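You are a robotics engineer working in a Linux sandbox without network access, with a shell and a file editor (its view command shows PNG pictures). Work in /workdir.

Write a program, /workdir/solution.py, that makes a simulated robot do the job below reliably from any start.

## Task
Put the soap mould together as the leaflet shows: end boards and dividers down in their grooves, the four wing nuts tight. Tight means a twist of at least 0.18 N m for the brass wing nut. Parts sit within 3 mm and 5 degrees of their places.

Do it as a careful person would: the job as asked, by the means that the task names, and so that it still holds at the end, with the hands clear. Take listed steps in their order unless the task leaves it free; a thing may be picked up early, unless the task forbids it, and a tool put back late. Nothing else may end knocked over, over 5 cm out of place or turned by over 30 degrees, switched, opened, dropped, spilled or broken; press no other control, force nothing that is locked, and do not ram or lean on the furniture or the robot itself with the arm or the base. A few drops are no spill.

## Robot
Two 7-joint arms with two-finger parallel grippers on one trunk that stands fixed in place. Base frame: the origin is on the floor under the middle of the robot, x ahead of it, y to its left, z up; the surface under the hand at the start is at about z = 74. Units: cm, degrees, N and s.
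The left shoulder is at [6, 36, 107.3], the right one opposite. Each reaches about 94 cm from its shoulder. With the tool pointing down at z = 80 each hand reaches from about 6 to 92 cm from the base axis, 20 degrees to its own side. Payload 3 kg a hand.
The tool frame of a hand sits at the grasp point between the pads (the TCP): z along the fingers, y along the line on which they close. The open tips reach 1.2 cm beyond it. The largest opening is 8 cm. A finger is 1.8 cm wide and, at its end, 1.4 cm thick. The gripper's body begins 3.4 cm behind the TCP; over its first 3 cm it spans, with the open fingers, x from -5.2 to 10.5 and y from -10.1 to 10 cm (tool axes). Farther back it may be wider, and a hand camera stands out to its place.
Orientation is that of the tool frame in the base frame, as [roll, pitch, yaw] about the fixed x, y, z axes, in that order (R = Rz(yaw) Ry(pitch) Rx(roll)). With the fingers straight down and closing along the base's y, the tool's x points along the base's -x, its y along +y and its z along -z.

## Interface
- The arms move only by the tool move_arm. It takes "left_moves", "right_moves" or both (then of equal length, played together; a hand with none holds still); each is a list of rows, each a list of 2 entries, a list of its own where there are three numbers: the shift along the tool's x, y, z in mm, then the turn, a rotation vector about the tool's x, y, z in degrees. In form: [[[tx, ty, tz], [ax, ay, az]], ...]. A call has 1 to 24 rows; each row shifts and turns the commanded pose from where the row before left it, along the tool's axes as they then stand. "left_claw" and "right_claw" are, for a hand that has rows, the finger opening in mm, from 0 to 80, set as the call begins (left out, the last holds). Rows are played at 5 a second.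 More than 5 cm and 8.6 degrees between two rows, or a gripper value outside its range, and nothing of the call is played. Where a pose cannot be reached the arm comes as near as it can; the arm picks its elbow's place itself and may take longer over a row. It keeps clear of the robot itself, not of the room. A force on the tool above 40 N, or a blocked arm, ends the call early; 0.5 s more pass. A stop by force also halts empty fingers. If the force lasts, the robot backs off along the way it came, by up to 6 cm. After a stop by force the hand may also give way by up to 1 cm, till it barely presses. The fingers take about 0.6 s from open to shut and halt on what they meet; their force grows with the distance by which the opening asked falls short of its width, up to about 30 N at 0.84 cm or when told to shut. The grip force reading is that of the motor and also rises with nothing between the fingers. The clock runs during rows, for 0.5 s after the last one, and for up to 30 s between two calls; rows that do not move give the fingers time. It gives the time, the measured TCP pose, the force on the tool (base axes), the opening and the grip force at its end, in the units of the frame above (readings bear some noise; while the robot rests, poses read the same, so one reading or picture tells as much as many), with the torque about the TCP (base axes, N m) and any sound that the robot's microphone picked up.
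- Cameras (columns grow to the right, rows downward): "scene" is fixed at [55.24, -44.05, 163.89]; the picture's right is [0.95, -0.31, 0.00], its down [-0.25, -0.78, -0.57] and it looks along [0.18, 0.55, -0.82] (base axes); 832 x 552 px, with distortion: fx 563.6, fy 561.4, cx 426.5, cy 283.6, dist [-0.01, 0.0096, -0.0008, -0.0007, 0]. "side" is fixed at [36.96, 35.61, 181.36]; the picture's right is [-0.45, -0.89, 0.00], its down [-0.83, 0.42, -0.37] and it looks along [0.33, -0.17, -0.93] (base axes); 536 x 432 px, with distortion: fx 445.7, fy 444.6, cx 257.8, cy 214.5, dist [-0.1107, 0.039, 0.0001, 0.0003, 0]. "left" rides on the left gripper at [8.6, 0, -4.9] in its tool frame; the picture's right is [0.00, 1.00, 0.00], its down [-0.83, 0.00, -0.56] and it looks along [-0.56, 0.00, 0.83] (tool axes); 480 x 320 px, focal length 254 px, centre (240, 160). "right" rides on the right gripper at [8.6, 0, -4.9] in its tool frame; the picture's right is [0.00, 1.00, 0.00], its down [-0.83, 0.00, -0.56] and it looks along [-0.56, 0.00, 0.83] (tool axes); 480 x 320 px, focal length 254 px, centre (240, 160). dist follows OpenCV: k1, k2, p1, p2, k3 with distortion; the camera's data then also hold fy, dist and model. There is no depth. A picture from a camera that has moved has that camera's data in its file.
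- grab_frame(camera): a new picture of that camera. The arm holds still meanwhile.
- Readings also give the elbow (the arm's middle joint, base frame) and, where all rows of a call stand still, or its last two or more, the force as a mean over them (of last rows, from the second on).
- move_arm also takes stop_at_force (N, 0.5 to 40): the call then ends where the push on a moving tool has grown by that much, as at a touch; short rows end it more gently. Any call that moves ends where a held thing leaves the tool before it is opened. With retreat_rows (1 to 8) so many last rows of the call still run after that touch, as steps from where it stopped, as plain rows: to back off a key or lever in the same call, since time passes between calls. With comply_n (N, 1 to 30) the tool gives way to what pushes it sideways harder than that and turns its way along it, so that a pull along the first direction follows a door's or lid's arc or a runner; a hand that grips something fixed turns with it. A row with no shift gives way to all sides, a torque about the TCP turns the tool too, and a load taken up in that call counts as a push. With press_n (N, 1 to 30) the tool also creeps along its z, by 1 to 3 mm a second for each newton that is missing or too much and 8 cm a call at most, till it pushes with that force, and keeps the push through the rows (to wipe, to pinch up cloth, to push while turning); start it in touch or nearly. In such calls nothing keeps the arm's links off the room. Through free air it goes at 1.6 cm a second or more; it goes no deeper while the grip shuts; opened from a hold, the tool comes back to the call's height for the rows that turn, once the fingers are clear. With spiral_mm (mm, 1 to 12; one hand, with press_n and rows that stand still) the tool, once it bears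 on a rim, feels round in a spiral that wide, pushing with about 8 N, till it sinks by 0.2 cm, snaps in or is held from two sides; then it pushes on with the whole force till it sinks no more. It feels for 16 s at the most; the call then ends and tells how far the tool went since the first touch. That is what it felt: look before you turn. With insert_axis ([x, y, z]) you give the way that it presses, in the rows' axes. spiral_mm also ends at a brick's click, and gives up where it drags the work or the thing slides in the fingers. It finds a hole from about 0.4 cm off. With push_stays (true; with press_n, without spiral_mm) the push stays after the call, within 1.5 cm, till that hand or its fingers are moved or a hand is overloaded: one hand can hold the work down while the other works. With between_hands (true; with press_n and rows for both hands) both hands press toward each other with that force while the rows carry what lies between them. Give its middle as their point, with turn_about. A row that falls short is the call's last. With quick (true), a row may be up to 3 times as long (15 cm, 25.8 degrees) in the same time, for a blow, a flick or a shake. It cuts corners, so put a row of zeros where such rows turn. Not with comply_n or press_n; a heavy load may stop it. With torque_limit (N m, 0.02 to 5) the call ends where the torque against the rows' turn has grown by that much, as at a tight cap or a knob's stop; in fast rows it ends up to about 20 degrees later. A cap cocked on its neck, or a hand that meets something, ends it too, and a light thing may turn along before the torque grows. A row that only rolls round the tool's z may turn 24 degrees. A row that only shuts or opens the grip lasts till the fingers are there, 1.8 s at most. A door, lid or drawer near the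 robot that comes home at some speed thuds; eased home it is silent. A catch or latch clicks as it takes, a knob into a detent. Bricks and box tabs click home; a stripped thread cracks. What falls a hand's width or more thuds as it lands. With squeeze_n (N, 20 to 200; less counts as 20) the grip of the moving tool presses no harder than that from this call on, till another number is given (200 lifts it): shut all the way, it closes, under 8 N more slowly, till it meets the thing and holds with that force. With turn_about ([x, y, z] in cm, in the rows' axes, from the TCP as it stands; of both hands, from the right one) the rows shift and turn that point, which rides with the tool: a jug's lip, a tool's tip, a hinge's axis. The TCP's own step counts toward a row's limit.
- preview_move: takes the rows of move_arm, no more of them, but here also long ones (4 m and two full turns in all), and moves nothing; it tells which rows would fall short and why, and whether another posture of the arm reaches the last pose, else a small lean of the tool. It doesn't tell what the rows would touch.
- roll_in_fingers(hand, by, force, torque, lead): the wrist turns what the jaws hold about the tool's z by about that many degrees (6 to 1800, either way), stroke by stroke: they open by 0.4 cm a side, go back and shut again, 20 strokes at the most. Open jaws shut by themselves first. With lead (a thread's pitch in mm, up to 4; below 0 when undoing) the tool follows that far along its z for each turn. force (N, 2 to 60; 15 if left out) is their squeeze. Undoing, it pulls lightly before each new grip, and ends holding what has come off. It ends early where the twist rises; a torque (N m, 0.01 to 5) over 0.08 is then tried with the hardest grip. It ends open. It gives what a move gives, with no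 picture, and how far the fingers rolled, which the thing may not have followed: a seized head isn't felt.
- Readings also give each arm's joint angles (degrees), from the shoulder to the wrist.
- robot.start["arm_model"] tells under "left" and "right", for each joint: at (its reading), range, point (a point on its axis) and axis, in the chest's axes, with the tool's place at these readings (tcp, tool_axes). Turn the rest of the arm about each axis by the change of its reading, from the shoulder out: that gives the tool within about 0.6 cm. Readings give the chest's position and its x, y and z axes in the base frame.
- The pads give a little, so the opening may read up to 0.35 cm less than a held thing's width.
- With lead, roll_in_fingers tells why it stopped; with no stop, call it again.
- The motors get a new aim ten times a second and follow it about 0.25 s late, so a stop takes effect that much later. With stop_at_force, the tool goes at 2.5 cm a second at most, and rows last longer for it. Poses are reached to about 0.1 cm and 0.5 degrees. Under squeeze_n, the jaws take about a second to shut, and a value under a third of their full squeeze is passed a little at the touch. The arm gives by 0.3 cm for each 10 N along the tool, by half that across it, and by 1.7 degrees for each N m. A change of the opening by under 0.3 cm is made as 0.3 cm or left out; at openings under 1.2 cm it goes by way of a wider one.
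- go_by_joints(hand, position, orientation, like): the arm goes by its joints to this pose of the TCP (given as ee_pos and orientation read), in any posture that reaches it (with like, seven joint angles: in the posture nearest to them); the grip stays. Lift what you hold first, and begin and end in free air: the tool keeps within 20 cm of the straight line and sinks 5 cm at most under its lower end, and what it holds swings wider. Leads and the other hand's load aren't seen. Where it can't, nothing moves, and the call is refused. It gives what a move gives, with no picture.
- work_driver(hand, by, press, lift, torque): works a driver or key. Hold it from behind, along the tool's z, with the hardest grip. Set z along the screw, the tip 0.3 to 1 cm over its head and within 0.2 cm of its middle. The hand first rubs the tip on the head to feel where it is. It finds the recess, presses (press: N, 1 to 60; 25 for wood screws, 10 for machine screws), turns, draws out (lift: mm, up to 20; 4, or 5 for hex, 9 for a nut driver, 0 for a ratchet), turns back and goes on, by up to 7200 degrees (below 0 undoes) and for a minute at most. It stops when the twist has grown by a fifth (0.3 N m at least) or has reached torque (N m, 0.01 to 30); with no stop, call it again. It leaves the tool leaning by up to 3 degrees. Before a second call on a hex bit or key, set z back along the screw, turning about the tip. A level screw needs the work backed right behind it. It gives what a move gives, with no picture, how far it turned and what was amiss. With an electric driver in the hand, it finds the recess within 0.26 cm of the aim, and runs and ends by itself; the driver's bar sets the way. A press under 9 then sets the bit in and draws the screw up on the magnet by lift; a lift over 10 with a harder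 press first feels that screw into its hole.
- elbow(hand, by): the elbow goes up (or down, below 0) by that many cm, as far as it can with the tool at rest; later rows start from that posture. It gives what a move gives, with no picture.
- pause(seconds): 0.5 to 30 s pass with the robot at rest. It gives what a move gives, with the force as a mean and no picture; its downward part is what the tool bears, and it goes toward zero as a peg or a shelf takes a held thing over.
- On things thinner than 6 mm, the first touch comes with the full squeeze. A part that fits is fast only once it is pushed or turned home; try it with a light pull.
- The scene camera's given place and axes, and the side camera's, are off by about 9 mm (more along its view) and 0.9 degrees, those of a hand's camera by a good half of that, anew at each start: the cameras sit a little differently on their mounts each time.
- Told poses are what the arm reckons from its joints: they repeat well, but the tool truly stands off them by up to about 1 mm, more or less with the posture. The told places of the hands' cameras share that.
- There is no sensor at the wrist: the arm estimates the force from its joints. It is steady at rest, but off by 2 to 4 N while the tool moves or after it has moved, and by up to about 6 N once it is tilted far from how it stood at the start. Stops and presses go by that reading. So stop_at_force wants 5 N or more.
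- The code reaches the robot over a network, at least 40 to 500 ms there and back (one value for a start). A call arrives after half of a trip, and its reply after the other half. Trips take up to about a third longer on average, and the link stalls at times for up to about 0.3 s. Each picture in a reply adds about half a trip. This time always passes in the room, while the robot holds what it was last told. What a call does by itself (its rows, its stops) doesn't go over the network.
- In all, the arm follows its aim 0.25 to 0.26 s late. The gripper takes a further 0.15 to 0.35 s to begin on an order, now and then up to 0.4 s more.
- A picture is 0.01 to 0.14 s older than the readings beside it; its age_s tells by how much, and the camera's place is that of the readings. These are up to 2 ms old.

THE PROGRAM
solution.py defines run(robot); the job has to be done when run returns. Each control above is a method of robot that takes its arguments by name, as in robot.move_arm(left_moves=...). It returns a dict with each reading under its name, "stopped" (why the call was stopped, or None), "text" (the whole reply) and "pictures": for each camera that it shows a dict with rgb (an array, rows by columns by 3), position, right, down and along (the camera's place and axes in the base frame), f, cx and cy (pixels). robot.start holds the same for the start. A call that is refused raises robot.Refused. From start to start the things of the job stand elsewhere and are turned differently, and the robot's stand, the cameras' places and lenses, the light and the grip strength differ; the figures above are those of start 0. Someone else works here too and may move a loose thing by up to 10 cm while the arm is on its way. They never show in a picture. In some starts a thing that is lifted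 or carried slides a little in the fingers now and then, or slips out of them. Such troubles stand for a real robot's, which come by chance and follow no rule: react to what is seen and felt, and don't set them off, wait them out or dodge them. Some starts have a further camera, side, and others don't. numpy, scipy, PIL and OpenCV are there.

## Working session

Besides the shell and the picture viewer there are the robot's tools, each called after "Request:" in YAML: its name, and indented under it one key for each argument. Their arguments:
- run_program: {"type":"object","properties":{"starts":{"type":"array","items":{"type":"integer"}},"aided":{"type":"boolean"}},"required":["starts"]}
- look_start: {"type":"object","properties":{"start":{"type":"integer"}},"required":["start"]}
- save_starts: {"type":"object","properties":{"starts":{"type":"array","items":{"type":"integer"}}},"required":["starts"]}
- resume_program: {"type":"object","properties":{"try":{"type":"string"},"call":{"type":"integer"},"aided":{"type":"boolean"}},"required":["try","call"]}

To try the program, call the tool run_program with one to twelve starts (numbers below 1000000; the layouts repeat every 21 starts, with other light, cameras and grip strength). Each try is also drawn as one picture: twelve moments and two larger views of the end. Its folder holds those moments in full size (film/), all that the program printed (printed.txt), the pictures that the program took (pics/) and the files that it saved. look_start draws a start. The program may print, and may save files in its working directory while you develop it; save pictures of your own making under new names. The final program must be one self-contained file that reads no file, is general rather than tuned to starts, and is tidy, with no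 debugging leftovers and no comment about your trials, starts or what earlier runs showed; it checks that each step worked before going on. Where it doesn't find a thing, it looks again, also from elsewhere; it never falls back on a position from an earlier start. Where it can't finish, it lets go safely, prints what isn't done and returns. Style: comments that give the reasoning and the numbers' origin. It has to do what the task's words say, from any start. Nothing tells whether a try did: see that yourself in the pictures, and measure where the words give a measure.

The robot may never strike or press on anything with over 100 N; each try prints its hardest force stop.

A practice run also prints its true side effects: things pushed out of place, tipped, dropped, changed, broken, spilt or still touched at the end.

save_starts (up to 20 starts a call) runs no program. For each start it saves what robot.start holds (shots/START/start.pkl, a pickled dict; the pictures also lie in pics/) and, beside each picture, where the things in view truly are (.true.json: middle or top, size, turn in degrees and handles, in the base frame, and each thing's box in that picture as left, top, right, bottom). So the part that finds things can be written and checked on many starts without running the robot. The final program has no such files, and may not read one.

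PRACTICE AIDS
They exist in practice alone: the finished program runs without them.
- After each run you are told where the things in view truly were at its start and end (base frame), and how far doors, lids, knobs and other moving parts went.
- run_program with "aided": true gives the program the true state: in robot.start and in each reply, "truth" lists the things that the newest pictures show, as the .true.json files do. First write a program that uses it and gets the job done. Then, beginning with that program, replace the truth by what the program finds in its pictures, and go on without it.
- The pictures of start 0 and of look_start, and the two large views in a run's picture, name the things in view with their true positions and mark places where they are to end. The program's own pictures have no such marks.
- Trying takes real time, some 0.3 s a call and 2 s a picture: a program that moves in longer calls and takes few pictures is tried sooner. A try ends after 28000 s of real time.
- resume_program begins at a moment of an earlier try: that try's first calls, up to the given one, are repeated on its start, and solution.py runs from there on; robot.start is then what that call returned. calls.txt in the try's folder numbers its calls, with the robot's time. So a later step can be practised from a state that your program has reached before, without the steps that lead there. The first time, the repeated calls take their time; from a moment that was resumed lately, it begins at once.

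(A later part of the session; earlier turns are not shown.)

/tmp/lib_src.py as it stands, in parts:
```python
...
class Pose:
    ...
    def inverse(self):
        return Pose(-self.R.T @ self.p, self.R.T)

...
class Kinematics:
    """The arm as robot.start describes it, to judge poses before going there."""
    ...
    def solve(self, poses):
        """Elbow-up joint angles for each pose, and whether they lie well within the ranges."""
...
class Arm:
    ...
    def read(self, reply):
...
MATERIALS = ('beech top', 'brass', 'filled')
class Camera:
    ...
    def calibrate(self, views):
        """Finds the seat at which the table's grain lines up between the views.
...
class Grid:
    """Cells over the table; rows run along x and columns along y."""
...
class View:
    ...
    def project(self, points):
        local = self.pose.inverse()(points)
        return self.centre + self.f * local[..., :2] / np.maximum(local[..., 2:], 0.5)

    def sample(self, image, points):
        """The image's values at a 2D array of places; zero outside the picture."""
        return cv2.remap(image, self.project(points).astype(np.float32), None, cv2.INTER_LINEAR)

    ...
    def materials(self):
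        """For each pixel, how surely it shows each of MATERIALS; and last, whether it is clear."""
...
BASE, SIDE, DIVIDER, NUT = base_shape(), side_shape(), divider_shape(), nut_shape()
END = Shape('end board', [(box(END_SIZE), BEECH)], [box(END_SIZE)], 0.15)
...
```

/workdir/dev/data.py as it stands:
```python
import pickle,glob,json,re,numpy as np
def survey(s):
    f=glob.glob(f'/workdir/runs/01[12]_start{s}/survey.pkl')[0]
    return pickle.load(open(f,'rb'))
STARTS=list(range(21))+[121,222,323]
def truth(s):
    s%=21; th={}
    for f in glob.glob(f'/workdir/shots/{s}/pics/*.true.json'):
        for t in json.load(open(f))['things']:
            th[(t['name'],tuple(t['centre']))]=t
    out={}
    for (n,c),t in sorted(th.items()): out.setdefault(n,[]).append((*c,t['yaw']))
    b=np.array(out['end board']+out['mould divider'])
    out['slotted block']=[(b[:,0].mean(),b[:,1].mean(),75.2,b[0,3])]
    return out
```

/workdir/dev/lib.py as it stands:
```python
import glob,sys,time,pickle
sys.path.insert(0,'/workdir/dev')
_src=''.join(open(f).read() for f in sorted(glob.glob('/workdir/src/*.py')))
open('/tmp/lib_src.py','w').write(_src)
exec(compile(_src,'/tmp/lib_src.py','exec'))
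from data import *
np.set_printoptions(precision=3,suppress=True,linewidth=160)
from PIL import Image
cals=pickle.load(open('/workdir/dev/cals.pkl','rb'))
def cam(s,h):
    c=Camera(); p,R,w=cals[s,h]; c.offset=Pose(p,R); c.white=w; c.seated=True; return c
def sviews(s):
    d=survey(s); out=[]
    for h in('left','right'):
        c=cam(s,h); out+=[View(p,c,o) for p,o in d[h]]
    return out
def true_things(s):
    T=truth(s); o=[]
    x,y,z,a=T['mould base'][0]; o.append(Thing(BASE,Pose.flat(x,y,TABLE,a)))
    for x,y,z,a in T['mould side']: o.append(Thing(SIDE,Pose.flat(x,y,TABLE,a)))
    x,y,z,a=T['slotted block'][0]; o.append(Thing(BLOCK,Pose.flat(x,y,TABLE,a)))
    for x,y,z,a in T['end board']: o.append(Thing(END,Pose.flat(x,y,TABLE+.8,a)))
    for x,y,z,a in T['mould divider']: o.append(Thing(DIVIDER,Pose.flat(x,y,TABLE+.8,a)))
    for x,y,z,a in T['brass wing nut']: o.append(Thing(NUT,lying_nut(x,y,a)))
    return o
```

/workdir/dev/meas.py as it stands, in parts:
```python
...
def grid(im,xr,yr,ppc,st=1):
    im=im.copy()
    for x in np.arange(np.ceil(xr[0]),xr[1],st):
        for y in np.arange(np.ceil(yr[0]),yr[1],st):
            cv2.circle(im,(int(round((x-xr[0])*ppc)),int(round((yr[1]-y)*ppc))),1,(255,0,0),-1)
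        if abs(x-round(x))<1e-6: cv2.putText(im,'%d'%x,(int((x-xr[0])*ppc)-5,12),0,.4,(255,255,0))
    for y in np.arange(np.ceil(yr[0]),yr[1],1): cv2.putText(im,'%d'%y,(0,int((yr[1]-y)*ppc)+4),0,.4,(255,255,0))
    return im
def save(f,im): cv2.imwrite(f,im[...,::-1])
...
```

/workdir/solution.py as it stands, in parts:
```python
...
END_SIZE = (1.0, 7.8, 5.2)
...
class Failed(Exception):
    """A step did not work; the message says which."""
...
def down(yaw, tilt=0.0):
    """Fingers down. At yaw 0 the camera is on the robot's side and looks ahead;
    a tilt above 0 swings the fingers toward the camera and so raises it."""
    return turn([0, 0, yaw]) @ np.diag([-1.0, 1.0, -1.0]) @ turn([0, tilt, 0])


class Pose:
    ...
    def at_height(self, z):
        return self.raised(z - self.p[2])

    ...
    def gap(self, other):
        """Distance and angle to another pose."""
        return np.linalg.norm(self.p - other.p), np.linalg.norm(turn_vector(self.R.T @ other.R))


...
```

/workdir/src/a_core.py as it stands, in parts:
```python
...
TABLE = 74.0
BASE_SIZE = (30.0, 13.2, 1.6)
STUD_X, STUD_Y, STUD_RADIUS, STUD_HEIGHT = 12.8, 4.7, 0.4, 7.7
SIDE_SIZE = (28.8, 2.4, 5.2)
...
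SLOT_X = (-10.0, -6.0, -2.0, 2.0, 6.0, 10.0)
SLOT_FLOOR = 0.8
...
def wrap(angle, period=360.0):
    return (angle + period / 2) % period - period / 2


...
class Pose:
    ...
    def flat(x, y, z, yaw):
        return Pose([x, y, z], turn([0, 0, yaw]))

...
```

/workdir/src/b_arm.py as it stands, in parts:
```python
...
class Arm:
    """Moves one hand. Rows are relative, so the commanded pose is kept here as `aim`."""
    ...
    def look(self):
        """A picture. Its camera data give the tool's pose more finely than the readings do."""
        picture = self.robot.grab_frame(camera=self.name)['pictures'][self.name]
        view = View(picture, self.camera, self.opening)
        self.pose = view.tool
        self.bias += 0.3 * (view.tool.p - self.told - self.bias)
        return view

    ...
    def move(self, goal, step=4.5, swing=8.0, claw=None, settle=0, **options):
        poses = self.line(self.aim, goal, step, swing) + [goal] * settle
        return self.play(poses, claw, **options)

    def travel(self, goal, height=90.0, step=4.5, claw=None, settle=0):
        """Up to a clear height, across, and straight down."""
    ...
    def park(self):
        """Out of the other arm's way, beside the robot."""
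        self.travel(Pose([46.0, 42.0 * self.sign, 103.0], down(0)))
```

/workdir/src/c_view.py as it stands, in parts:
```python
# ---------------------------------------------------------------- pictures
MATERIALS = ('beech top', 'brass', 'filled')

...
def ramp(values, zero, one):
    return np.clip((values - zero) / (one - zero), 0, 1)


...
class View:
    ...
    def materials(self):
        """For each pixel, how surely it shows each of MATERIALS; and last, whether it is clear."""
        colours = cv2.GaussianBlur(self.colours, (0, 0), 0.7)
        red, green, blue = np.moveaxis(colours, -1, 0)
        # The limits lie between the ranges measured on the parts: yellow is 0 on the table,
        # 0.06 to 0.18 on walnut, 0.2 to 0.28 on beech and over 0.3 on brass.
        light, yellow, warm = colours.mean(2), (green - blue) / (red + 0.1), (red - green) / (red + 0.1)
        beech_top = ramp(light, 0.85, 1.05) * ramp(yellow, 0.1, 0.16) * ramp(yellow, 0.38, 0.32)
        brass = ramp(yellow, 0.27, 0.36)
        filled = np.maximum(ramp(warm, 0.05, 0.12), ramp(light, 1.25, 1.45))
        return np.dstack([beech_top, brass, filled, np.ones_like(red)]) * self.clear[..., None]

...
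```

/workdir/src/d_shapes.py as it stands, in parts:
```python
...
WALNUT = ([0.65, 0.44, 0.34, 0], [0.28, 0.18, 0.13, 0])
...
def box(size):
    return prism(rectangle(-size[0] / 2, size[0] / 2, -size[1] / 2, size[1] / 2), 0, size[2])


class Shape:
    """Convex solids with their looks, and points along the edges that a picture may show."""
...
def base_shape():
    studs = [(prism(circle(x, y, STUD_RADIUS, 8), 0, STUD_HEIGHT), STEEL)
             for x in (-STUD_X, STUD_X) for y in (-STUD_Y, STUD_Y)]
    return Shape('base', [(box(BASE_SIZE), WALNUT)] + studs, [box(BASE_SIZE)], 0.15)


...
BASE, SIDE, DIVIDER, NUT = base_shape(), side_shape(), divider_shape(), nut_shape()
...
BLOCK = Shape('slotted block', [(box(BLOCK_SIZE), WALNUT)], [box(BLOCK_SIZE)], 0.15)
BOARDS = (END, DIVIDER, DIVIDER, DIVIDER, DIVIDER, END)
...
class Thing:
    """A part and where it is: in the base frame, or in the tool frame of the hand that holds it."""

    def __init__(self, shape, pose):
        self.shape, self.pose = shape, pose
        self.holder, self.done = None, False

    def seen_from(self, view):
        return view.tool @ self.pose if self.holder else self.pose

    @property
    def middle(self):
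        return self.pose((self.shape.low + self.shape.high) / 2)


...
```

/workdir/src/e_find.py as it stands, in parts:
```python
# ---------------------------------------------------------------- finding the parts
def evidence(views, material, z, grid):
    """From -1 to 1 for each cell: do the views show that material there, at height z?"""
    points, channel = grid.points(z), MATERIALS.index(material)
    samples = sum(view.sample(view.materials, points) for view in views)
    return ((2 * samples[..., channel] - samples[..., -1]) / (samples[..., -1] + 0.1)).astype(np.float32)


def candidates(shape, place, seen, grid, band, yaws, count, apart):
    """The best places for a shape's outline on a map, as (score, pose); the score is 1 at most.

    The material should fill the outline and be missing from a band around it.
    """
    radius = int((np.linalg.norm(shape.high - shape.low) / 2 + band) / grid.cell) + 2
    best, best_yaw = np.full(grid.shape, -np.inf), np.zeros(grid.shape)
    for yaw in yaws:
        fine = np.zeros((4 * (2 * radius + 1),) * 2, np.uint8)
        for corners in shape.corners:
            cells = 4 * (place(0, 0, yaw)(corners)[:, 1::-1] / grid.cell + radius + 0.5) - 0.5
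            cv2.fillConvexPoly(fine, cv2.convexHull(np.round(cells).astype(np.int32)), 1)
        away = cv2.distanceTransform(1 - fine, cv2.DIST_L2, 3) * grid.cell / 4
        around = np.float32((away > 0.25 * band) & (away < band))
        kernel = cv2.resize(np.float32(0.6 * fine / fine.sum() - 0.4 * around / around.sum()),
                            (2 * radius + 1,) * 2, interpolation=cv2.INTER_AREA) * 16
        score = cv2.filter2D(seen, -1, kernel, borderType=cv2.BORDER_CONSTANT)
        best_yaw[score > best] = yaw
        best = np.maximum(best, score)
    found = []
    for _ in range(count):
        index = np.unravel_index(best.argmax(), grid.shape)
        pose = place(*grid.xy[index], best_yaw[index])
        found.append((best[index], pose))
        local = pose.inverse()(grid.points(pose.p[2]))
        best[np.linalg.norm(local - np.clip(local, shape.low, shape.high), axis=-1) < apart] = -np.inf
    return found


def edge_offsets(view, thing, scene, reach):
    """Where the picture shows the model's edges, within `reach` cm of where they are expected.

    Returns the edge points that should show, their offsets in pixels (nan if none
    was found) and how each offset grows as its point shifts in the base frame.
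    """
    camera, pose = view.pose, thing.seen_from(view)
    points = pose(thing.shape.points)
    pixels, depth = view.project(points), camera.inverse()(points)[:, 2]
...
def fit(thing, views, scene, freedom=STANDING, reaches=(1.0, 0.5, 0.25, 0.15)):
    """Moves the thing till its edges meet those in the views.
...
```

```bash
cd /workdir && python3 - <<'EOF'
s=open('src/a_core.py').read()
s=s.replace("BASE_SIZE = (30.0, 13.2, 1.6)","BASE_SIZE, BASE_FEET = (30.0, 13.2, 1.75), 0.25")
open('src/a_core.py','w').write(s)
s=open('src/d_shapes.py').read()
s=s.replace('''    return Shape('base', [(box(BASE_SIZE), WALNUT)] + studs, [box(BASE_SIZE)], 0.15)''','''    slab = box(BASE_SIZE)
    slab[0, :, 2] = BASE_FEET
    return Shape('base', [(slab, WALNUT)] + studs, [slab], 0.15)''')
s=s.replace('''    @property
    def middle(self):''','''    def solids(self):
        return [self.pose(corners) for corners in self.shape.corners]

    @property
    def middle(self):''')
open('src/d_shapes.py','w').write(s)
s=open('src/e_find.py').read()
a=s.index('def evidence'); b=s.index('def candidates')
s=s[:a]+'''def evidence(views, material, z, grid, hidden_by=()):
    """From -1 to 1 for each cell: do the views show that material there, at height z?"""
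    points, channel = grid.points(z), MATERIALS.index(material)
    total = 0
    for view in views:
        image = np.ascontiguousarray(view.materials[..., [channel, -1]])
        for thing in hidden_by:
            for corners in thing.solids():
                cv2.fillConvexPoly(image, cv2.convexHull(np.round(view.project(corners)).astype(np.int32)), (0, 0))
        total = total + view.sample(image, points)
    return np.float32((2 * total[..., 0] - total[..., 1]) / (total[..., 1] + 0.1))


'''+s[b:]
open('src/e_find.py','w').write(s)
EOF
cat > src/f_bench.py <<'EOF'


# ---------------------------------------------------------------- what stands where
# Shares of met edges are 0.8 and more for a part that is there, and under 0.5 for a wrong guess.
FOUND = 0.62


def standing(x, y, yaw):
    return Pose.flat(x, y, TABLE, yaw)


class Bench:
    """The table and the things on it."""

    def __init__(self):
        self.coarse, self.fine = Grid(0.5), Grid(0.2)
        self.base = self.block = self.ground = None
        self.sides, self.boards, self.nuts = [], [], []

    @property
    def things(self):
        return [t for t in [self.base, self.block] + self.sides + self.boards + self.nuts if t]

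    def scene(self, holder=None):
        return [t for t in self.things if t.holder in (None, holder)]

    def best_of(self, shape, poses, views, others):
        """The guess that fits the views best, if any does."""
        things = [Thing(shape, pose) for pose in poses]
        shares = [fit(thing, views, others, reaches=(1.5, 0.8, 0.4, 0.2)) for thing in things]
        return things[np.argmax(shares)] if max(shares, default=0) > FOUND else None

    def find_base_and_block(self, views):
        seen = evidence(views, 'filled', TABLE + 1, self.coarse)
        yaws = np.arange(0, 180, 2)
        for _, pose in candidates(BASE, standing, seen, self.coarse, 1.5, yaws, 2, 3.0):
            self.base = self.base or self.best_of(BASE, [pose], views, [])
        for _, pose in candidates(BLOCK, standing, seen, self.coarse, 1.5, yaws, 4, 1.0):
            self.block = self.block or self.block_at(pose, views)

    def block_at(self, pose, views):
        """The block with its boards, whose white and beech edges confirm it."""
        block = Thing(BLOCK, pose)

        def boards():
            return [Thing(shape, block.pose @ Pose([x, 0, SLOT_FLOOR])) for shape, x in zip(BOARDS, SLOT_X)]
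        for reaches in ((2.0, 1.2), (0.8, 0.4, 0.2)):
            share = fit(block, views, boards(), reaches=reaches)
        if share < FOUND:
            return None
        expected = boards()
        self.boards = [b for b in expected if fit(b, views, expected + [block], reaches=(0.4, 0.2)) > FOUND]
        return block

    def find_sides(self, views, count):
        seen = evidence(views, 'beech top', TABLE + SIDE_SIZE[2], self.coarse)
        found = []
        for score, pose in candidates(SIDE, standing, seen, self.coarse, 1.5, np.arange(0, 180, 1.5), 4, 1.0):
            if len(found) < count and score > 0.3:
                both_ways = [pose, pose @ Pose.flat(0, 0, 0, 180)]
                found += filter(None, [self.best_of(SIDE, both_ways, views, self.scene() + found)])
        return found

    def find_nuts(self, views, count):
        seen = evidence(views, 'brass', TABLE + 0.5, self.fine, self.scene())
        found = []
        for score, pose in candidates(NUT, lying_nut, seen, self.fine, 1.0, np.arange(0, 360, 12), 8, 0.8):
            if len(found) < count and score > 0.35:
                found += filter(None, [self.best_of(NUT, [pose], views, self.scene() + found)])
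        return found
EOF
cat > dev/t_det.py <<'EOF'
from lib import *
for s in STARTS:
    vs=sviews(s); th=true_things(s); t0=time.time()
    b=Bench(); b.find_base_and_block(vs); b.sides=b.find_sides(vs,2); b.nuts=b.find_nuts(vs,4)
    out=[]
    for t in th:
        c=[x for x in b.things if x.shape is t.shape]
        if not c: out.append('MISS '+t.shape.name); continue
        x=min(c,key=lambda x:np.linalg.norm(x.middle-t.middle)); d=np.linalg.norm(x.middle-t.middle); a=wrap(x.pose.yaw-t.pose.yaw,360 if t.shape in(SIDE,NUT) else 180)
        if d>.3 or abs(a)>2.5: out.append(f'{t.shape.name} {d:.2f} {a:.1f}')
    print(s,len(b.things),out,round(time.time()-t0,1))
EOF
python3 dev/t_det.py
```

```text
0 13 ['wing nut 22.27 69.3', 'wing nut 25.46 -128.3'] 4.0
1 13 ['wing nut 15.13 55.6'] 3.7
2 14 [] 3.3
3 6 ['MISS slotted block', 'MISS end board', 'MISS end board', 'MISS divider', 'MISS divider', 'MISS divider', 'MISS divider', 'wing nut 11.22 178.5'] 3.2
4 13 ['wing nut 13.76 -10.9'] 3.5
5 13 ['wing nut 13.52 -20.3'] 3.5
6 7 ['slotted block 33.30 63.2', 'MISS end board', 'MISS end board', 'MISS divider', 'MISS divider', 'MISS divider', 'MISS divider', 'wing nut 20.69 -112.4'] 3.1
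7 14 [] 3.5
8 7 ['slotted block 42.17 -2.7', 'MISS end board', 'MISS end board', 'MISS divider', 'MISS divider', 'MISS divider', 'MISS divider', 'wing nut 16.08 -151.7'] 3.1
9 6 ['MISS slotted block', 'MISS end board', 'MISS end board', 'MISS divider', 'MISS divider', 'MISS divider', 'MISS divider', 'wing nut 22.78 -176.4'] 3.3
10 14 [] 3.1
11 6 ['MISS slotted block', 'MISS end board', 'MISS end board', 'MISS divider', 'MISS divider', 'MISS divider', 'MISS divider', 'wing nut 13.54 145.9'] 3.3
12 13 ['wing nut 6.00 144.0'] 3.7
13 6 ['MISS slotted block', 'MISS end board', 'MISS end board', 'MISS divider', 'MISS divider', 'MISS divider', 'MISS divider', 'wing nut 17.10 -2.2'] 3.5
14 6 ['MISS slotted block', 'MISS end board', 'MISS end board', 'MISS divider', 'MISS divider', 'MISS divider', 'MISS divider', 'wing nut 6.93 -87.5'] 3.3
15 7 ['MISS slotted block', 'MISS end board', 'MISS end board', 'MISS divider', 'MISS divider', 'MISS divider', 'MISS divider'] 3.2
16 12 ['wing nut 19.31 -44.1', 'wing nut 22.87 -7.1'] 3.4
17 7 ['MISS slotted block', 'MISS end board', 'MISS end board', 'MISS divider', 'MISS divider', 'MISS divider', 'MISS divider', 'wing nut 9.65 -172.3'] 2.9
18 7 ['MISS slotted block', 'MISS end board', 'MISS end board', 'MISS divider', 'MISS divider', 'MISS divider', 'MISS divider'] 2.7
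19 7 ['MISS slotted block', 'MISS end board', 'MISS end board', 'MISS divider', 'MISS divider', 'MISS divider', 'MISS divider'] 2.8
20 6 ['MISS slotted block', 'MISS end board', 'MISS end board', 'MISS divider', 'MISS divider', 'MISS divider', 'MISS divider', 'wing nut 9.39 159.5'] 3.3
121 12 ['wing nut 19.25 -45.1', 'wing nut 22.79 -8.1'] 3.6
222 13 ['wing nut 5.98 143.9'] 3.4
323 12 ['wing nut 16.13 -151.6', 'wing nut 30.14 -10.6'] 3.2
```

```bash
cd /workdir && cat > dev/t_nutc.py <<'EOF'
from lib import *
ims=[]
for s in (0,16,323,5):
    vs=sviews(s); th=true_things(s); g=Grid(.2)
    seen=evidence(vs,'brass',TABLE+.5,g,th[:10])
    for sc,p in candidates(NUT,lying_nut,seen,g,1.0,np.arange(0,360,12),8,.8):
        d=min(np.linalg.norm(p.p-t.pose.p) for t in th[10:]); t=Thing(NUT,p); print(s,round(sc,2),p.p,round(d,1),round(fit(t,vs,th[:10],reaches=(1.5,.8,.4,.2)),2),end=' | ')
    print()
    ims.append(((seen+1)*127).astype(np.uint8)[::-1,::-1])
Image.fromarray(np.vstack([np.hstack(ims[:2]),np.hstack(ims[2:])])).save('/tmp/s.png')
EOF
python3 dev/t_nutc.py
```

```text
0 0.78 [77.954 34.1   75.027] 0.3 0.9 | 0 0.53 [83.    38.841 75.027] 0.2 0.96 | 0 0.52 [74.713 81.958 75.027] 28.6 0.35 | 0 0.51 [69.4   82.959 75.027] 28.4 0.46 | 0 0.5 [50.313 74.558 75.027] 25.4 0.67 | 0 0.5 [61.487 81.758 75.027] 27.4 0.31 | 0 0.5 [ 75.2   -50.959  75.027] 67.0 0.34 | 0 0.49 [76.712 87.096 75.027] 34.1 0.62 | 
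16 0.88 [83.112 48.296 75.027] 0.1 0.96 | 16 0.58 [60.969 16.88  75.027] 0.2 0.89 | 16 0.53 [ 50.313 -57.842  75.027] 75.6 0.57 | 16 0.52 [73.199 83.462 75.027] 36.7 0.41 | 16 0.52 [57.436 66.424 75.027] 31.5 0.3 | 16 0.51 [53.41  85.276 75.027] 47.6 0.33 | 16 0.5 [76.912 83.304 75.027] 35.7 0.45 | 16 0.46 [ 50.164 -33.176  75.027] 51.4 0.37 | 
323 0.59 [62.831 17.28  75.027] 0.1 0.81 | 323 0.53 [75.246 83.9   75.027] 31.7 0.38 | 323 0.52 [53.81  73.476 75.027] 31.6 0.37 | 323 0.5 [65.8   24.359 75.027] 0.3 0.89 | 323 0.5 [ 69.601 -59.862  75.027] 77.4 0.32 | 323 0.49 [ 73.169 -59.52   75.027] 77.4 0.36 | 323 0.49 [ 60.287 -59.358  75.027] 76.6 0.39 | 323 0.49 [ 48.846 -55.9    75.027] 74.4 0.45 | 
5 0.7 [60.21  21.124 75.027] 0.2 0.91 | 5 0.61 [68.    25.359 75.027] 0.1 0.91 | 5 0.53 [78.513 84.842 75.027] 60.3 0.36 | 5 0.49 [74.769 23.28  75.027] 0.3 0.95 | 5 0.49 [74.8   83.641 75.027] 58.6 0.48 | 5 0.48 [55.    83.641 75.027] 59.6 0.57 | 5 0.48 [55.313 56.242 75.027] 33.3 0.29 | 5 0.48 [ 53.846 -48.9    75.027] 70.2 0.3 | 
```

View /tmp/s.png

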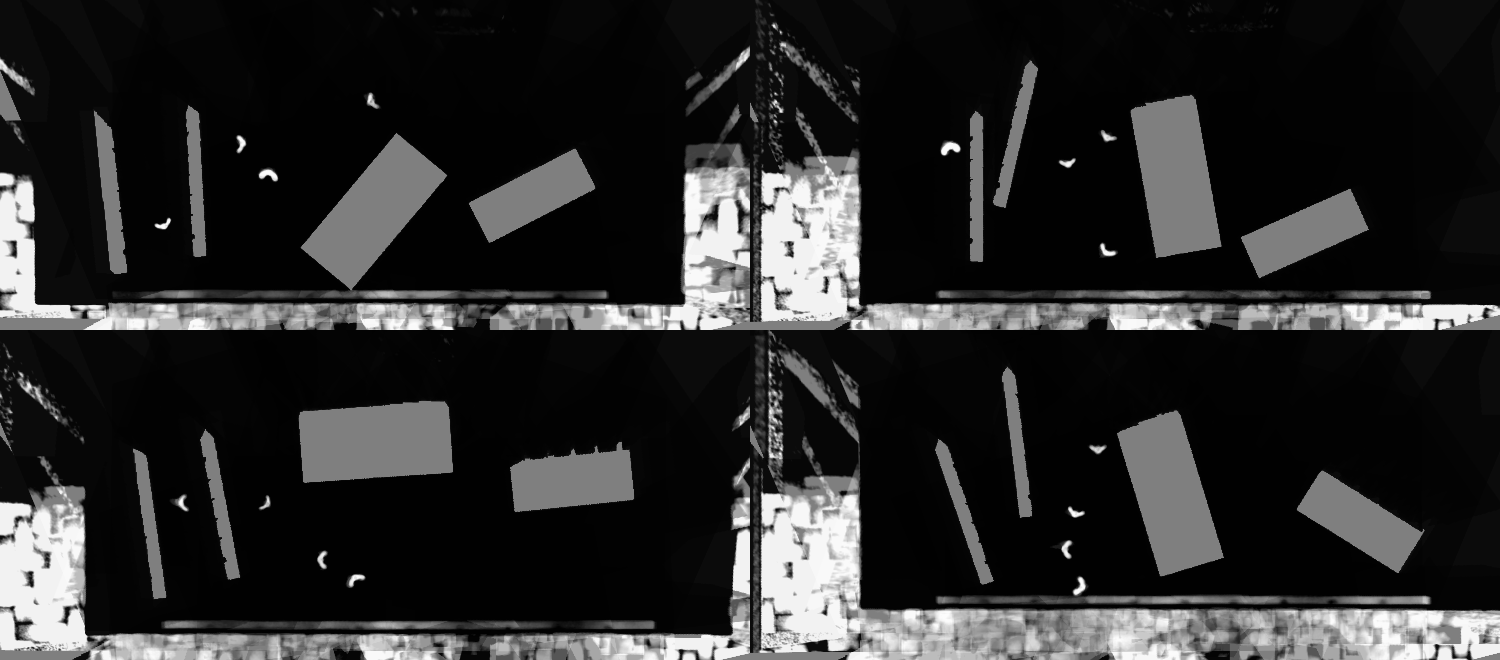

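```bash
cd /workdir && python3 - <<'EOF'
s=open('src/c_view.py').read()
s=s.replace("MATERIALS = ('beech top', 'brass', 'filled')","MATERIALS = ('beech top', 'board top', 'brass', 'filled')")
s=s.replace("        brass = ramp(yellow, 0.27, 0.36)\n","        board_top = np.maximum(beech_top, ramp(light, 1.15, 1.5))\n        brass = ramp(yellow, 0.17, 0.31)\n")
s=s.replace("np.dstack([beech_top, brass, filled,","np.dstack([beech_top, board_top, brass, filled,")
open('src/c_view.py','w').write(s)
s=open('src/e_find.py').read()
a=s.index('def candidates'); b=s.index('def edge_offsets')
s=s[:a]+'''def candidates(solids, place, seen, grid, band, yaws, count):
    """The best places on a map for the outline of some solids, as (score, pose); scores go up to 1.

    The material should fill the outline and be missing from a band around it.
    """
    corners = np.concatenate(solids)
    radius = int((np.linalg.norm(place(0, 0, 0)(corners)[:, :2], axis=1).max() + band) / grid.cell) + 2
    best, best_yaw = np.full(grid.shape, -np.inf), np.zeros(grid.shape)
    for yaw in yaws:
        fine = np.zeros((4 * (2 * radius + 1),) * 2, np.uint8)
        for solid in solids:
            cells = 4 * (place(0, 0, yaw)(solid)[:, 1::-1] / grid.cell + radius + 0.5) - 0.5
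            cv2.fillConvexPoly(fine, cv2.convexHull(np.round(cells).astype(np.int32)), 1)
        away = cv2.distanceTransform(1 - fine, cv2.DIST_L2, 3) * grid.cell / 4
        around = np.float32((away > 0.25 * band) & (away < band))
        kernel = cv2.resize(np.float32(0.6 * fine / fine.sum() - 0.4 * around / around.sum()),
                            (2 * radius + 1,) * 2, interpolation=cv2.INTER_AREA) * 16
        score = cv2.filter2D(seen, -1, kernel, borderType=cv2.BORDER_CONSTANT)
        best_yaw[score > best] = yaw
        best = np.maximum(best, score)
    found = []
    for _ in range(count):
        index = np.unravel_index(best.argmax(), grid.shape)
        pose = place(*grid.xy[index], best_yaw[index])
        found.append((best[index], pose))
        # The next place has to lie clear of this one.
        local = pose.inverse()(grid.points(pose(corners)[:, 2].mean()))
        best[np.linalg.norm(local - np.clip(local, corners.min(0), corners.max(0)), axis=-1) < band] = -np.inf
    return found


'''+s[b:]
open('src/e_find.py','w').write(s)
EOF
cat > src/f_bench.py <<'EOF'


# ---------------------------------------------------------------- what stands where
# The share of met edges is 0.8 or more for a part that is there, and mostly under 0.5 for a wrong guess.
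FOUND = 0.62
SEARCHING = (1.5, 0.8, 0.4, 0.2)
HALF_TURN = Pose.flat(0, 0, 0, 180)


def standing(x, y, yaw):
    return Pose.flat(x, y, TABLE, yaw)


class Bench:
    """The table and the things on it."""

    def __init__(self):
        self.coarse, self.fine = Grid(0.5), Grid(0.2)
        self.base = self.block = None
        self.sides, self.boards, self.nuts = [], [], []
        self.front = self.right = self.left = self.backdrop = None

    @property
    def things(self):
        return [t for t in [self.base, self.block] + self.sides + self.boards + self.nuts if t]

    def scene(self, holder=None):
        return [t for t in self.things if t.holder in (None, holder)]

    def on_table(self, xy, margin=0.0):
        x, y = xy[..., 0], xy[..., 1]
        return (x > self.front + margin) & (y > self.right + margin) & (y < self.left - margin)

    def find_table(self, views):
        """Its edges, where the grey top gives way to the orange floor, and the things along its back."""
        grid = self.fine
        filled = evidence(views, 'filled', TABLE, grid)
        xs, ys = grid.xy[:, 0, 0], grid.xy[0, :, 1]
        bare_rows = np.median(filled[:, np.abs(ys - 5) < 45], axis=1) < -0.5
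        self.front = xs[bare_rows.argmax()]
        strip = filled[(xs > self.front + 3) & (xs < self.front + 18)]
        bare_columns = ndimage.binary_opening(np.percentile(strip, 30, axis=0) < -0.8, np.ones(10))
        self.right, self.left = ys[bare_columns][[0, -1]]
        # The leaflet leans back by 30 degrees from its white lower edge; the job's parts end at about x = 90.
        white = ndimage.binary_opening(evidence(views, 'board top', TABLE, grid) > 0, np.ones((3, 30)))
        behind = np.maximum.accumulate(white & (grid.xy[..., 0] > 88), axis=0)
        behind = ndimage.binary_dilation(behind, np.ones((5, 15))) | (grid.xy[..., 0] > 106)
        self.backdrop = TABLE + np.minimum(behind * 1.5 + behind.cumsum(0) * grid.cell / np.tan(np.radians(30)), 28)

    def search(self, views, material, z, grid, hidden_by=()):
        seen = evidence(views, material, z, grid, hidden_by)
        # A side may stand out over the edge by a little.
        return np.where(self.on_table(grid.xy, -3.0 if z > TABLE + 3 else 0.0), seen, np.float32(0))

    def best_of(self, shape, poses, views, others):
        """The guess that fits the views best, if any does."""
        things = [Thing(shape, pose) for pose in poses]
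        shares = [fit(thing, views, others, reaches=SEARCHING) for thing in things]
        return things[np.argmax(shares)] if max(shares) > FOUND else None

    def find_base(self, views):
        seen = self.search(views, 'filled', TABLE + 1, self.coarse)
        for _, pose in candidates(BASE.corners, standing, seen, self.coarse, 1.5, np.arange(0, 180, 2), 3):
            base = self.best_of(BASE, [pose], views, [])
            if base:
                return base

    def find_block(self, views, slots):
        """The block and the boards in these of its slots, whose light tops give it away."""
        def boards(pose):
            return [Thing(BOARDS[k], pose @ Pose([SLOT_X[k], 0, SLOT_FLOOR])) for k in slots]
        seen = self.search(views, 'board top', TABLE + SLOT_FLOOR + END_SIZE[2], self.fine)
        solids = [board.solids()[0] for board in boards(Pose())]
        for _, pose in candidates(solids, standing, seen, self.fine, 1.5, np.arange(0, 360, 3), 3):
            block = Thing(BLOCK, pose)
            for reaches in (SEARCHING[1:], SEARCHING[2:]):
                share = fit(block, views, boards(block.pose), reaches=reaches)
            found = boards(block.pose)
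            if share > FOUND and all(fit(b, views, found + [block], reaches=SEARCHING[2:]) > FOUND for b in found):
                return block, found
        return None, []

    def find_sides(self, views, count):
        seen = self.search(views, 'beech top', TABLE + SIDE_SIZE[2], self.coarse)
        found = []
        for score, pose in candidates(SIDE.corners, standing, seen, self.coarse, 1.5, np.arange(0, 180, 1.5), 4):
            if len(found) < count and score > 0.3:
                found += filter(None, [self.best_of(SIDE, [pose, pose @ HALF_TURN], views, self.scene() + found)])
        return found

    def find_nuts(self, views, count):
        seen = self.search(views, 'brass', TABLE + 0.5, self.fine, self.scene())
        found = []
        for score, pose in candidates(NUT.corners, lying_nut, seen, self.fine, 1.0, np.arange(0, 360, 12), 8):
            if len(found) < count and score > 0.3:
                found += filter(None, [self.best_of(NUT, [pose], views, self.scene() + found)])
        return found
EOF
sed -i 's/b.find_base_and_block(vs);/b.find_table(vs); b.base=b.find_base(vs); b.block,b.boards=b.find_block(vs,range(6));/; s/print(s,len(b.things),out/print(s,len(b.things),np.array([b.front,b.right,b.left,b.fine.xy[...,0][b.backdrop>74.1].min()]),out/' dev/t_det.py; python3 dev/t_det.py
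```

```text
0 14 [ 51.4 -48.8  80.6  99.8] [] 5.4
1 14 [ 51.4 -62.   65.6  93.2] [] 6.0
2 14 [ 51.2 -53.6  75.6  95.6] [] 5.6
3 14 [ 56.4 -62.   60.6  99.4] [] 5.8
4 14 [ 51.4 -58.8  70.6 102.4] [] 5.7
5 14 [ 56.4 -62.   65.6 104.6] [] 4.7
6 14 [ 56.4 -53.8  75.6 104. ] [] 4.6
7 14 [ 51.2 -58.6  70.8  95.2] [] 5.5
8 14 [ 51.4 -58.8  70.4 101.4] [] 5.6
9 14 [ 51.4 -62.   65.6 101. ] [] 5.0
10 14 [ 51.4 -48.8  80.6  98.8] [] 4.5
11 14 [ 51.4 -62.   65.6  95.8] [] 5.2
12 14 [ 51.4 -58.8  70.6  99.6] [] 5.6
13 14 [ 51.4 -62.   65.6  97.8] [] 5.4
14 14 [ 51.4 -53.6  75.6  96.8] [] 4.5
15 14 [ 51.2 -58.6  70.6  95.2] [] 4.5
16 14 [ 51.4 -62.   65.6  99.6] [] 5.1
17 14 [ 51.4 -62.   60.6  95.4] [] 5.4
18 14 [ 51.4 -48.6  80.6  91. ] [] 5.4
19 14 [ 51.2 -53.8  75.6  92.8] [] 5.3
20 14 [ 51.4 -62.   65.8  94.4] [] 5.3
121 14 [ 51.4 -62.   65.6  99.8] [] 5.4
222 14 [ 51.4 -58.6  70.6  99.8] [] 5.1
323 14 [ 51.2 -58.4  70.4 101.4] [] 4.9
```

```bash
cd /workdir
cat > src/h_job.py <<'EOF'


# ---------------------------------------------------------------- the job
# x, y, z, yaw and tilt of the views. They differ in place, height and yaw, as the calibration needs.
SURVEY = {
    'left': [(60, 14, 108, 0, 8), (64, 36, 110, 0, 8), (60, 58, 108, 0, 8), (70, 50, 104, -90, 15),
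             (68, 34, 102, -160, 20), (66, 26, 92, -160, 10), (66, 26, 92, -45, 0), (68, 24, 92, 70, 0),
             (68, 24, 103, 70, 10)],
    'right': [(62, -38, 108, 0, 8), (62, -14, 108, 0, 8), (68, -30, 104, 90, 15), (68, -14, 102, 170, 20),
              (66, -10, 92, 170, 10), (66, -10, 92, 60, 0), (68, -14, 92, -55, 0), (68, -16, 103, -55, 10)],
}


class Job:
    def __init__(self, robot):
        self.arms = self.left, self.right = Arm(robot, 'left'), Arm(robot, 'right')
        self.bench = Bench()

    def use(self, arm):
        """The arms work one at a time; the other waits beside the robot."""
        for other in self.arms:
            if other is not arm:
                other.park()
        return arm

    def survey(self):
        views = []
        for arm in self.arms[::-1]:
            self.use(arm)
            own = []
            for x, y, z, yaw, tilt in SURVEY[arm.name]:
                arm.travel(Pose([x, y, z], down(yaw, tilt)), settle=1)
                own.append(arm.look())
            if not arm.camera.seated and arm.camera.calibrate(own) < 100:
                raise Failed(f'the {arm.name} camera could not be calibrated')
            views += own
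        bench = self.bench
        bench.find_table(views)
        bench.base = bench.find_base(views)
        bench.block, bench.boards = bench.find_block(views, range(6))
        bench.sides = bench.find_sides(views, 2)
        bench.nuts = bench.find_nuts(views, 4)
EOF
python3 - <<'EOF'
s=open('/workdir/src/b_arm.py').read()
s=s.replace("""        self.travel(Pose([46.0, 42.0 * self.sign, 103.0], down(0)))""","""        place = Pose([46.0, 42.0 * self.sign, 103.0], down(0))
        if self.aim.gap(place)[0] > 0.5:
            self.travel(place)""")
open('/workdir/src/b_arm.py','w').write(s)
EOF
cat > dev/harness.py <<'EOF'


# ================= dev harness
import pickle,sys,os,time,io
np.set_printoptions(precision=2,suppress=True,linewidth=200)
class Proxy:
    def __init__(s,robot,n=0): s.r=robot; s.n=n; s.start=robot.start; s.Refused=robot.Refused; s.clock=0; s.truth={}
    def __getattr__(s,k):
        f=getattr(s.r,k)
        def g(**kw):
            s.n+=1; out=f(**kw); s.clock=out.get('clock',s.clock); s.last=out
            if k=='move_arm': s.lastmove=out
            return out
        return g
SHAPES=dict(BASE=BASE,SIDE=SIDE,END=END,DIVIDER=DIVIDER,NUT=NUT,BLOCK=BLOCK)
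class Pk(pickle.Pickler):
    def persistent_id(s,o):
        if isinstance(o,Proxy): return 'robot'
        if isinstance(o,Shape): return [k for k,v in SHAPES.items() if v is o][0]
        if isinstance(o,type) and globals().get(o.__name__) is o and o.__module__==__name__: return 'class:'+o.__name__
        if isinstance(o,Grid): return 'grid:%r'%o.cell
class Un(pickle.Unpickler):
    def persistent_load(s,i):
        if i=='robot': return PROXY
        if i.startswith('class:'): return globals()[i[6:]]
        if i.startswith('grid:'): return Grid(float(i[5:]))
        return SHAPES[i]
def dump(o,f):
    with open(f,'wb') as fh: Pk(fh).dump(o)
def load(f): return Un(open(f,'rb')).load()
def checkpoint(job,tag=''):
    dump((job,PROXY.n),f'state_{PROXY.n}.pkl'); print(f'[checkpoint {PROXY.n} t={PROXY.clock}] {tag}')
def begin(robot,state=None):
    global PROXY
    PROXY=Proxy(robot)
    if state:
        job,PROXY.n=load(state); return job
    return Job(PROXY)
EOF
cat > dev/x1.py <<'EOF'
def show(a,tag): print(tag,'p',a.pose.p,'aim',a.aim.p,'F',a.force,'T',a.torque,'open',a.opening,a.stopped,a.joints)
def run(robot):
    job=begin(robot); job.survey(); checkpoint(job); b=job.bench; L=job.left
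    for t in b.things: print(t.shape.name,t.middle,round(t.pose.yaw,1))
    # clearances by touch
    for yaw,tilt in((0,0),(0,-30),(0,-36),(-180,50),(-180,58),(-180,66)):
        g=Pose([68,20,80],down(yaw,tilt)); L.travel(g,height=84,claw=4.0,settle=2)
        L.move(g.at_height(74.8),step=0.25,stop_at_force=5); L.look(); show(L,f'touch {yaw} {tilt}')
        L.move(g)
    checkpoint(job)
EOF
cat src/*.py dev/harness.py dev/x1.py > solution.py; python3 - <<'EOF'
import sys; sys.path.insert(0,'/workdir/dev')
from lib import *
print(truth(17)); print(truth(8)); print(truth(20))
EOF
```

```text
{'brass wing nut': [(59.3, -1.1, 74.6, -69.0), (62.7, 17.9, 74.6, -69.0), (85.5, 3.8, 74.6, -84.0), (87.2, -5.8, 74.6, 89.0)], 'end board': [(63.2, -46.9, 77.4, -117.0), (72.4, -29.1, 77.4, -117.0)], 'mould base': [(75.0, -4.5, 77.8, -90.0)], 'mould divider': [(65.1, -43.3, 78.3, -117.0), (66.9, -39.7, 78.3, -117.0), (68.7, -36.2, 78.3, -117.0), (70.5, -32.6, 78.3, -117.0)], 'mould side': [(72.6, 35.3, 76.6, -20.0), (82.6, 24.4, 76.6, 175.0)], 'slotted block': [(np.float64(67.8), np.float64(-37.96666666666666), 75.2, np.float64(-117.0))]}
{'brass wing nut': [(62.1, 16.7, 74.6, -58.0), (66.0, 23.4, 74.6, -3.0), (77.3, 34.9, 74.6, 149.0), (77.3, 51.3, 74.6, 8.0)], 'end board': [(80.1, -16.6, 77.4, -84.0), (82.3, -36.4, 77.4, -84.0)], 'mould base': [(89.0, 12.7, 77.8, 94.0)], 'mould divider': [(80.5, -20.5, 78.3, -84.0), (81.0, -24.5, 78.3, -84.0), (81.4, -28.5, 78.3, -84.0), (81.8, -32.5, 78.3, -84.0)], 'mould side': [(72.5, 57.9, 76.6, 8.0), (76.3, 43.8, 76.6, 11.0)], 'slotted block': [(np.float64(81.18333333333332), np.float64(-26.5), 75.2, np.float64(-84.0))]}
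{'brass wing nut': [(79.8, 28.3, 74.6, 35.0), (84.0, 16.8, 74.6, 160.0), (88.0, 8.2, 74.6, -41.0), (88.0, 25.4, 74.6, -31.0)], 'end board': [(69.7, -44.2, 77.4, -92.0), (70.3, -24.2, 77.4, -92.0)], 'mould base': [(73.9, -5.5, 77.8, 6.0)], 'mould divider': [(69.8, -40.2, 78.3, -92.0), (69.9, -36.2, 78.3, -92.0), (70.0, -32.2, 78.3, -92.0), (70.1, -28.2, 78.3, -92.0)], 'mould side': [(71.2, 51.2, 76.6, -104.0), (75.5, 34.1, 76.6, 0.0)], 'slotted block': [(np.float64(69.96666666666668), np.float64(-34.199999999999996), 75.2, np.float64(-92.0))]}
```

```bash
cd /workdir && sed -i 's/Pose(\[68,20,80\]/Pose([66,16,80]/' dev/x1.py && cat src/*.py dev/harness.py dev/x1.py > solution.py
```

```text
(no output)
```

Request:
run_program:
  starts: [20]

```text
start 20: the program ran to its end; ended at 134 s after 63 calls; force stops 0; side effects: none; picture: runs/013_start20/film.png
truly, at the start (base frame, cm): mould base middle [73.9, -5.5, 77.8], turned 6.0 degrees; mould side middle [75.5, 34.1, 76.6], turned 0.0 degrees; mould side middle [71.2, 51.2, 76.6], turned -104.0 degrees; end board middle [70.3, -24.2, 77.4], turned -92.0 degrees; mould divider middle [70.1, -28.2, 78.3], turned -92.0 degrees; mould divider middle [70.0, -32.2, 78.3], turned -92.0 degrees; mould divider middle [69.9, -36.2, 78.3], turned -92.0 degrees; mould divider middle [69.8, -40.2, 78.3], turned -92.0 degrees; end board middle [69.7, -44.2, 77.4], turned -92.0 degrees; brass wing nut middle [84.0, 16.8, 74.6], turned 160.0 degrees; brass wing nut middle [88.0, 25.4, 74.6], turned -31.0 degrees; brass wing nut middle [88.0, 8.2, 74.6], turned -41.0 degrees; brass wing nut middle [79.8, 28.3, 74.6], turned 35.0 degrees; slotted block middle [70.0, -34.2, 75.2], turned -92.0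 degrees
truly, at the end (base frame, cm): mould base middle [73.9, -5.5, 77.8], turned 6.0 degrees; mould side middle [75.5, 34.1, 76.6], turned 0.0 degrees; mould side middle [71.2, 51.2, 76.6], turned -104.0 degrees; end board middle [70.3, -24.2, 77.4], turned -92.0 degrees; mould divider middle [70.1, -28.2, 78.3], turned -92.0 degrees; mould divider middle [70.0, -32.2, 78.3], turned -92.0 degrees; mould divider middle [69.9, -36.2, 78.3], turned -92.0 degrees; mould divider middle [69.8, -40.2, 78.3], turned -92.0 degrees; end board middle [69.7, -44.2, 77.4], turned -92.0 degrees; brass wing nut middle [84.0, 16.8, 74.6], turned 160.0 degrees; brass wing nut middle [88.0, 25.4, 74.6], turned -31.0 degrees; brass wing nut middle [88.0, 8.2, 74.6], turned -41.0 degrees; brass wing nut middle [79.8, 28.3, 74.6], turned 35.0 degrees; leaflet middle [103.7, 9.6, 87.3], turned -89.0 degrees; slotted block middle [70.0, -34.2, 75.2], turned -92.0 degrees
[checkpoint 38 t=64.1] 
base [74.06 -5.47 77.79] 5.9
slotted block [ 70.13 -34.18  75.17] 88.4
side [71.14 51.38 76.59] -103.5
side [75.44 34.25 76.59] 0.3
end board [ 69.76 -44.1   77.36] 88.4
divider [ 69.91 -40.13  78.26] 88.1
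divider [ 70.02 -36.13  78.25] 88.1
divider [ 70.14 -32.12  78.27] 88.3
divider [ 70.28 -28.13  78.27] 88.2
end board [ 70.37 -24.14  77.36] 88.2
wing nut [88.18  8.36 74.62] -40.3
wing nut [88.03 25.57 74.65] -30.8
wing nut [84.07 16.9  74.63] 160.1
wing nut [79.84 28.49 74.62] 35.3
touch 0 0 p [65.96 15.95 75.3 ] aim [65.93 15.98 75.27] F [-0.5 -1.1  1.4] T [ 0.26 -0.08 -0.08] open 3.99 stopped in row 21 (left hand): the force on the tool changed by as much as was asked; the commanded pose now lies on the row's line, as far along as the tool got [ 21.   43.3  -2.5 105.7   3.6  31.2  16.2]
touch 0 -30 p [66.09 15.88 75.57] aim [66.09 15.92 75.56] F [-0.9  0.   0.8] T [ 0.   -0.17  0.05] open 3.99 stopped in row 21 (left hand): the force on the tool changed by as much as was asked; the commanded pose now lies on the row's line, as far along as the tool got [ 40.2  46.3 -21.5 120.9  -6.5 -12.3  35.5]
touch 0 -36 p [65.86 15.99 75.65] aim [65.9  16.   75.64] F [ 1.  -0.1  1.9] T [-0.1   0.23  0.02] open 3.99 stopped in row 20 (left hand): the force on the tool changed by as much as was asked; the commanded pose now lies on the row's line, as far along as the tool got [ 45.6  49.3 -26.1 122.5  -3.1 -19.9  36.5]
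touch -180 50 p [65.99 16.04 75.52] aim [65.97 16.04 75.53] F [-0.3  0.3  0.8] T [ 0.03 -0.17  0.02] open 3.99 stopped in row 21 (left hand): the force on the tool changed by as much as was asked; the commanded pose now lies on the row's line, as far along as the tool got [  -2.2   44.    20.9  113.2 -142.8   33.2  -35.5]
touch -180 58 p [65.99 16.02 76.06] aim [66.   16.02 76.06] F [-0.1 -0.3  1.4] T [-0.2  -0.08  0.18] open 3.99 stopped in row 18 (left hand): the force on the tool changed by as much as was asked; the commanded pose now lies on the row's line, as far along as the tool got [  -0.7   43.1   20.8  116.6 -149.9   42.5  -27.8]
touch -180 66 p [65.99 15.97 76.96] aim [65.97 15.97 76.96] F [ 0.1 -0.5  1.7] T [-0.18 -0.02  0.09] open 3.99 stopped in row 14 (left hand): the force on the tool changed by as much as was asked; the commanded pose now lies on the row's line, as far along as the tool got [   1.4   42.4   20.   120.1 -154.5   52.7  -22.1]
[checkpoint 63 t=133.7]
```

```bash
cd /workdir
python3 - <<'EOF'
import sys; sys.path.insert(0,'/workdir/dev')
from lib import *
d=survey(0)['start']; print(d['arm_model']['left']['range'],d['arm_model']['right']['range'])
chest=Pose(d['chest position'],np.array(d['chest axes']).T)
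for h in('left','right'):
  K=Kinematics(d['arm_model'][h],chest); print(K.spin,K.shoulder)
  for r in (55,65,72,78,80):
    q,ok=K.solve([Pose([6+r,K.shoulder[1],z],down(0)) for z in(75.4,82,90,100)]); print(r,q[:,[1,3,5]].round().tolist(),ok)
EOF
cat runs/013_start20/calls.txt | sed -n 38,46p | cut -c1-200; ls runs/013_start20/film
```

```text
[[-164.0, 164.0], [-99.0, 99.0], [-164.0, 164.0], [6.0, 174.0], [-164.0, 164.0], [-33.0, 179.0], [-209.0, 119.0]] [[-164.0, 164.0], [-99.0, 99.0], [-164.0, 164.0], [6.0, 174.0], [-164.0, 164.0], [-33.0, 179.0], [-209.0, 119.0]]
[-1.  0. -1.  0.  0.  0.  1.] [  5.997  36.009 107.29 ]
55 [[34.0, 125.0, 21.0], [25.0, 127.0, 28.0], [15.0, 127.0, 38.0], [5.0, 123.0, 52.0]] [ True  True  True  True]
65 [[45.0, 102.0, 33.0], [37.0, 104.0, 39.0], [29.0, 104.0, 47.0], [21.0, 100.0, 58.0]] [ True  True  True  True]
72 [[56.0, 81.0, 44.0], [48.0, 84.0, 48.0], [41.0, 84.0, 55.0], [35.0, 79.0, 66.0]] [ True  True  True  True]
78 [[70.0, 53.0, 57.0], [62.0, 58.0, 60.0], [55.0, 58.0, 67.0], [52.0, 50.0, 78.0]] [ True  True  True  True]
80 [[84.0, 27.0, 69.0], [71.0, 41.0, 68.0], [64.0, 42.0, 74.0], [64.0, 27.0, 88.0]] [False False False False]
[ 1.  0.  1.  0. -0. -0. -1.] [  5.983 -35.991 107.29 ]
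55 [[34.0, 125.0, 21.0], [25.0, 127.0, 28.0], [15.0, 127.0, 38.0], [5.0, 123.0, 52.0]] [ True  True  True  True]
65 [[45.0, 101.0, 33.0], [37.0, 104.0, 39.0], [29.0, 104.0, 47.0], [21.0, 100.0, 58.0]] [ True  True  True  True]
72 [[56.0, 81.0, 44.0], [48.0, 83.0, 48.0], [41.0, 84.0, 55.0], [35.0, 79.0, 66.0]] [ True  True  True  True]
78 [[70.0, 53.0, 57.0], [62.0, 58.0, 60.0], [55.0, 58.0, 67.0], [52.0, 50.0, 78.0]] [ True  True  True  True]
80 [[84.0, 27.0, 69.0], [71.0, 41.0, 68.0], [64.0, 42.0, 74.0], [64.0, 28.0, 87.0]] [False False False False]
38 64.5 s grab_frame
39 76.7 s move_arm
40 81.8 s move_arm
41 82.2 s grab_frame
42 83.8 s move_arm
43 86.8 s move_arm
44 91.8 s move_arm
45 92.2 s grab_frame
46 93.5 s move_arm
00_0s.png
01_12s.png
02_18s.png
03_29s.png
04_40s.png
05_53s.png
06_62s.png
07_82s.png
08_101s.png
09_116s.png
10_124s.png
11_134s.png
```

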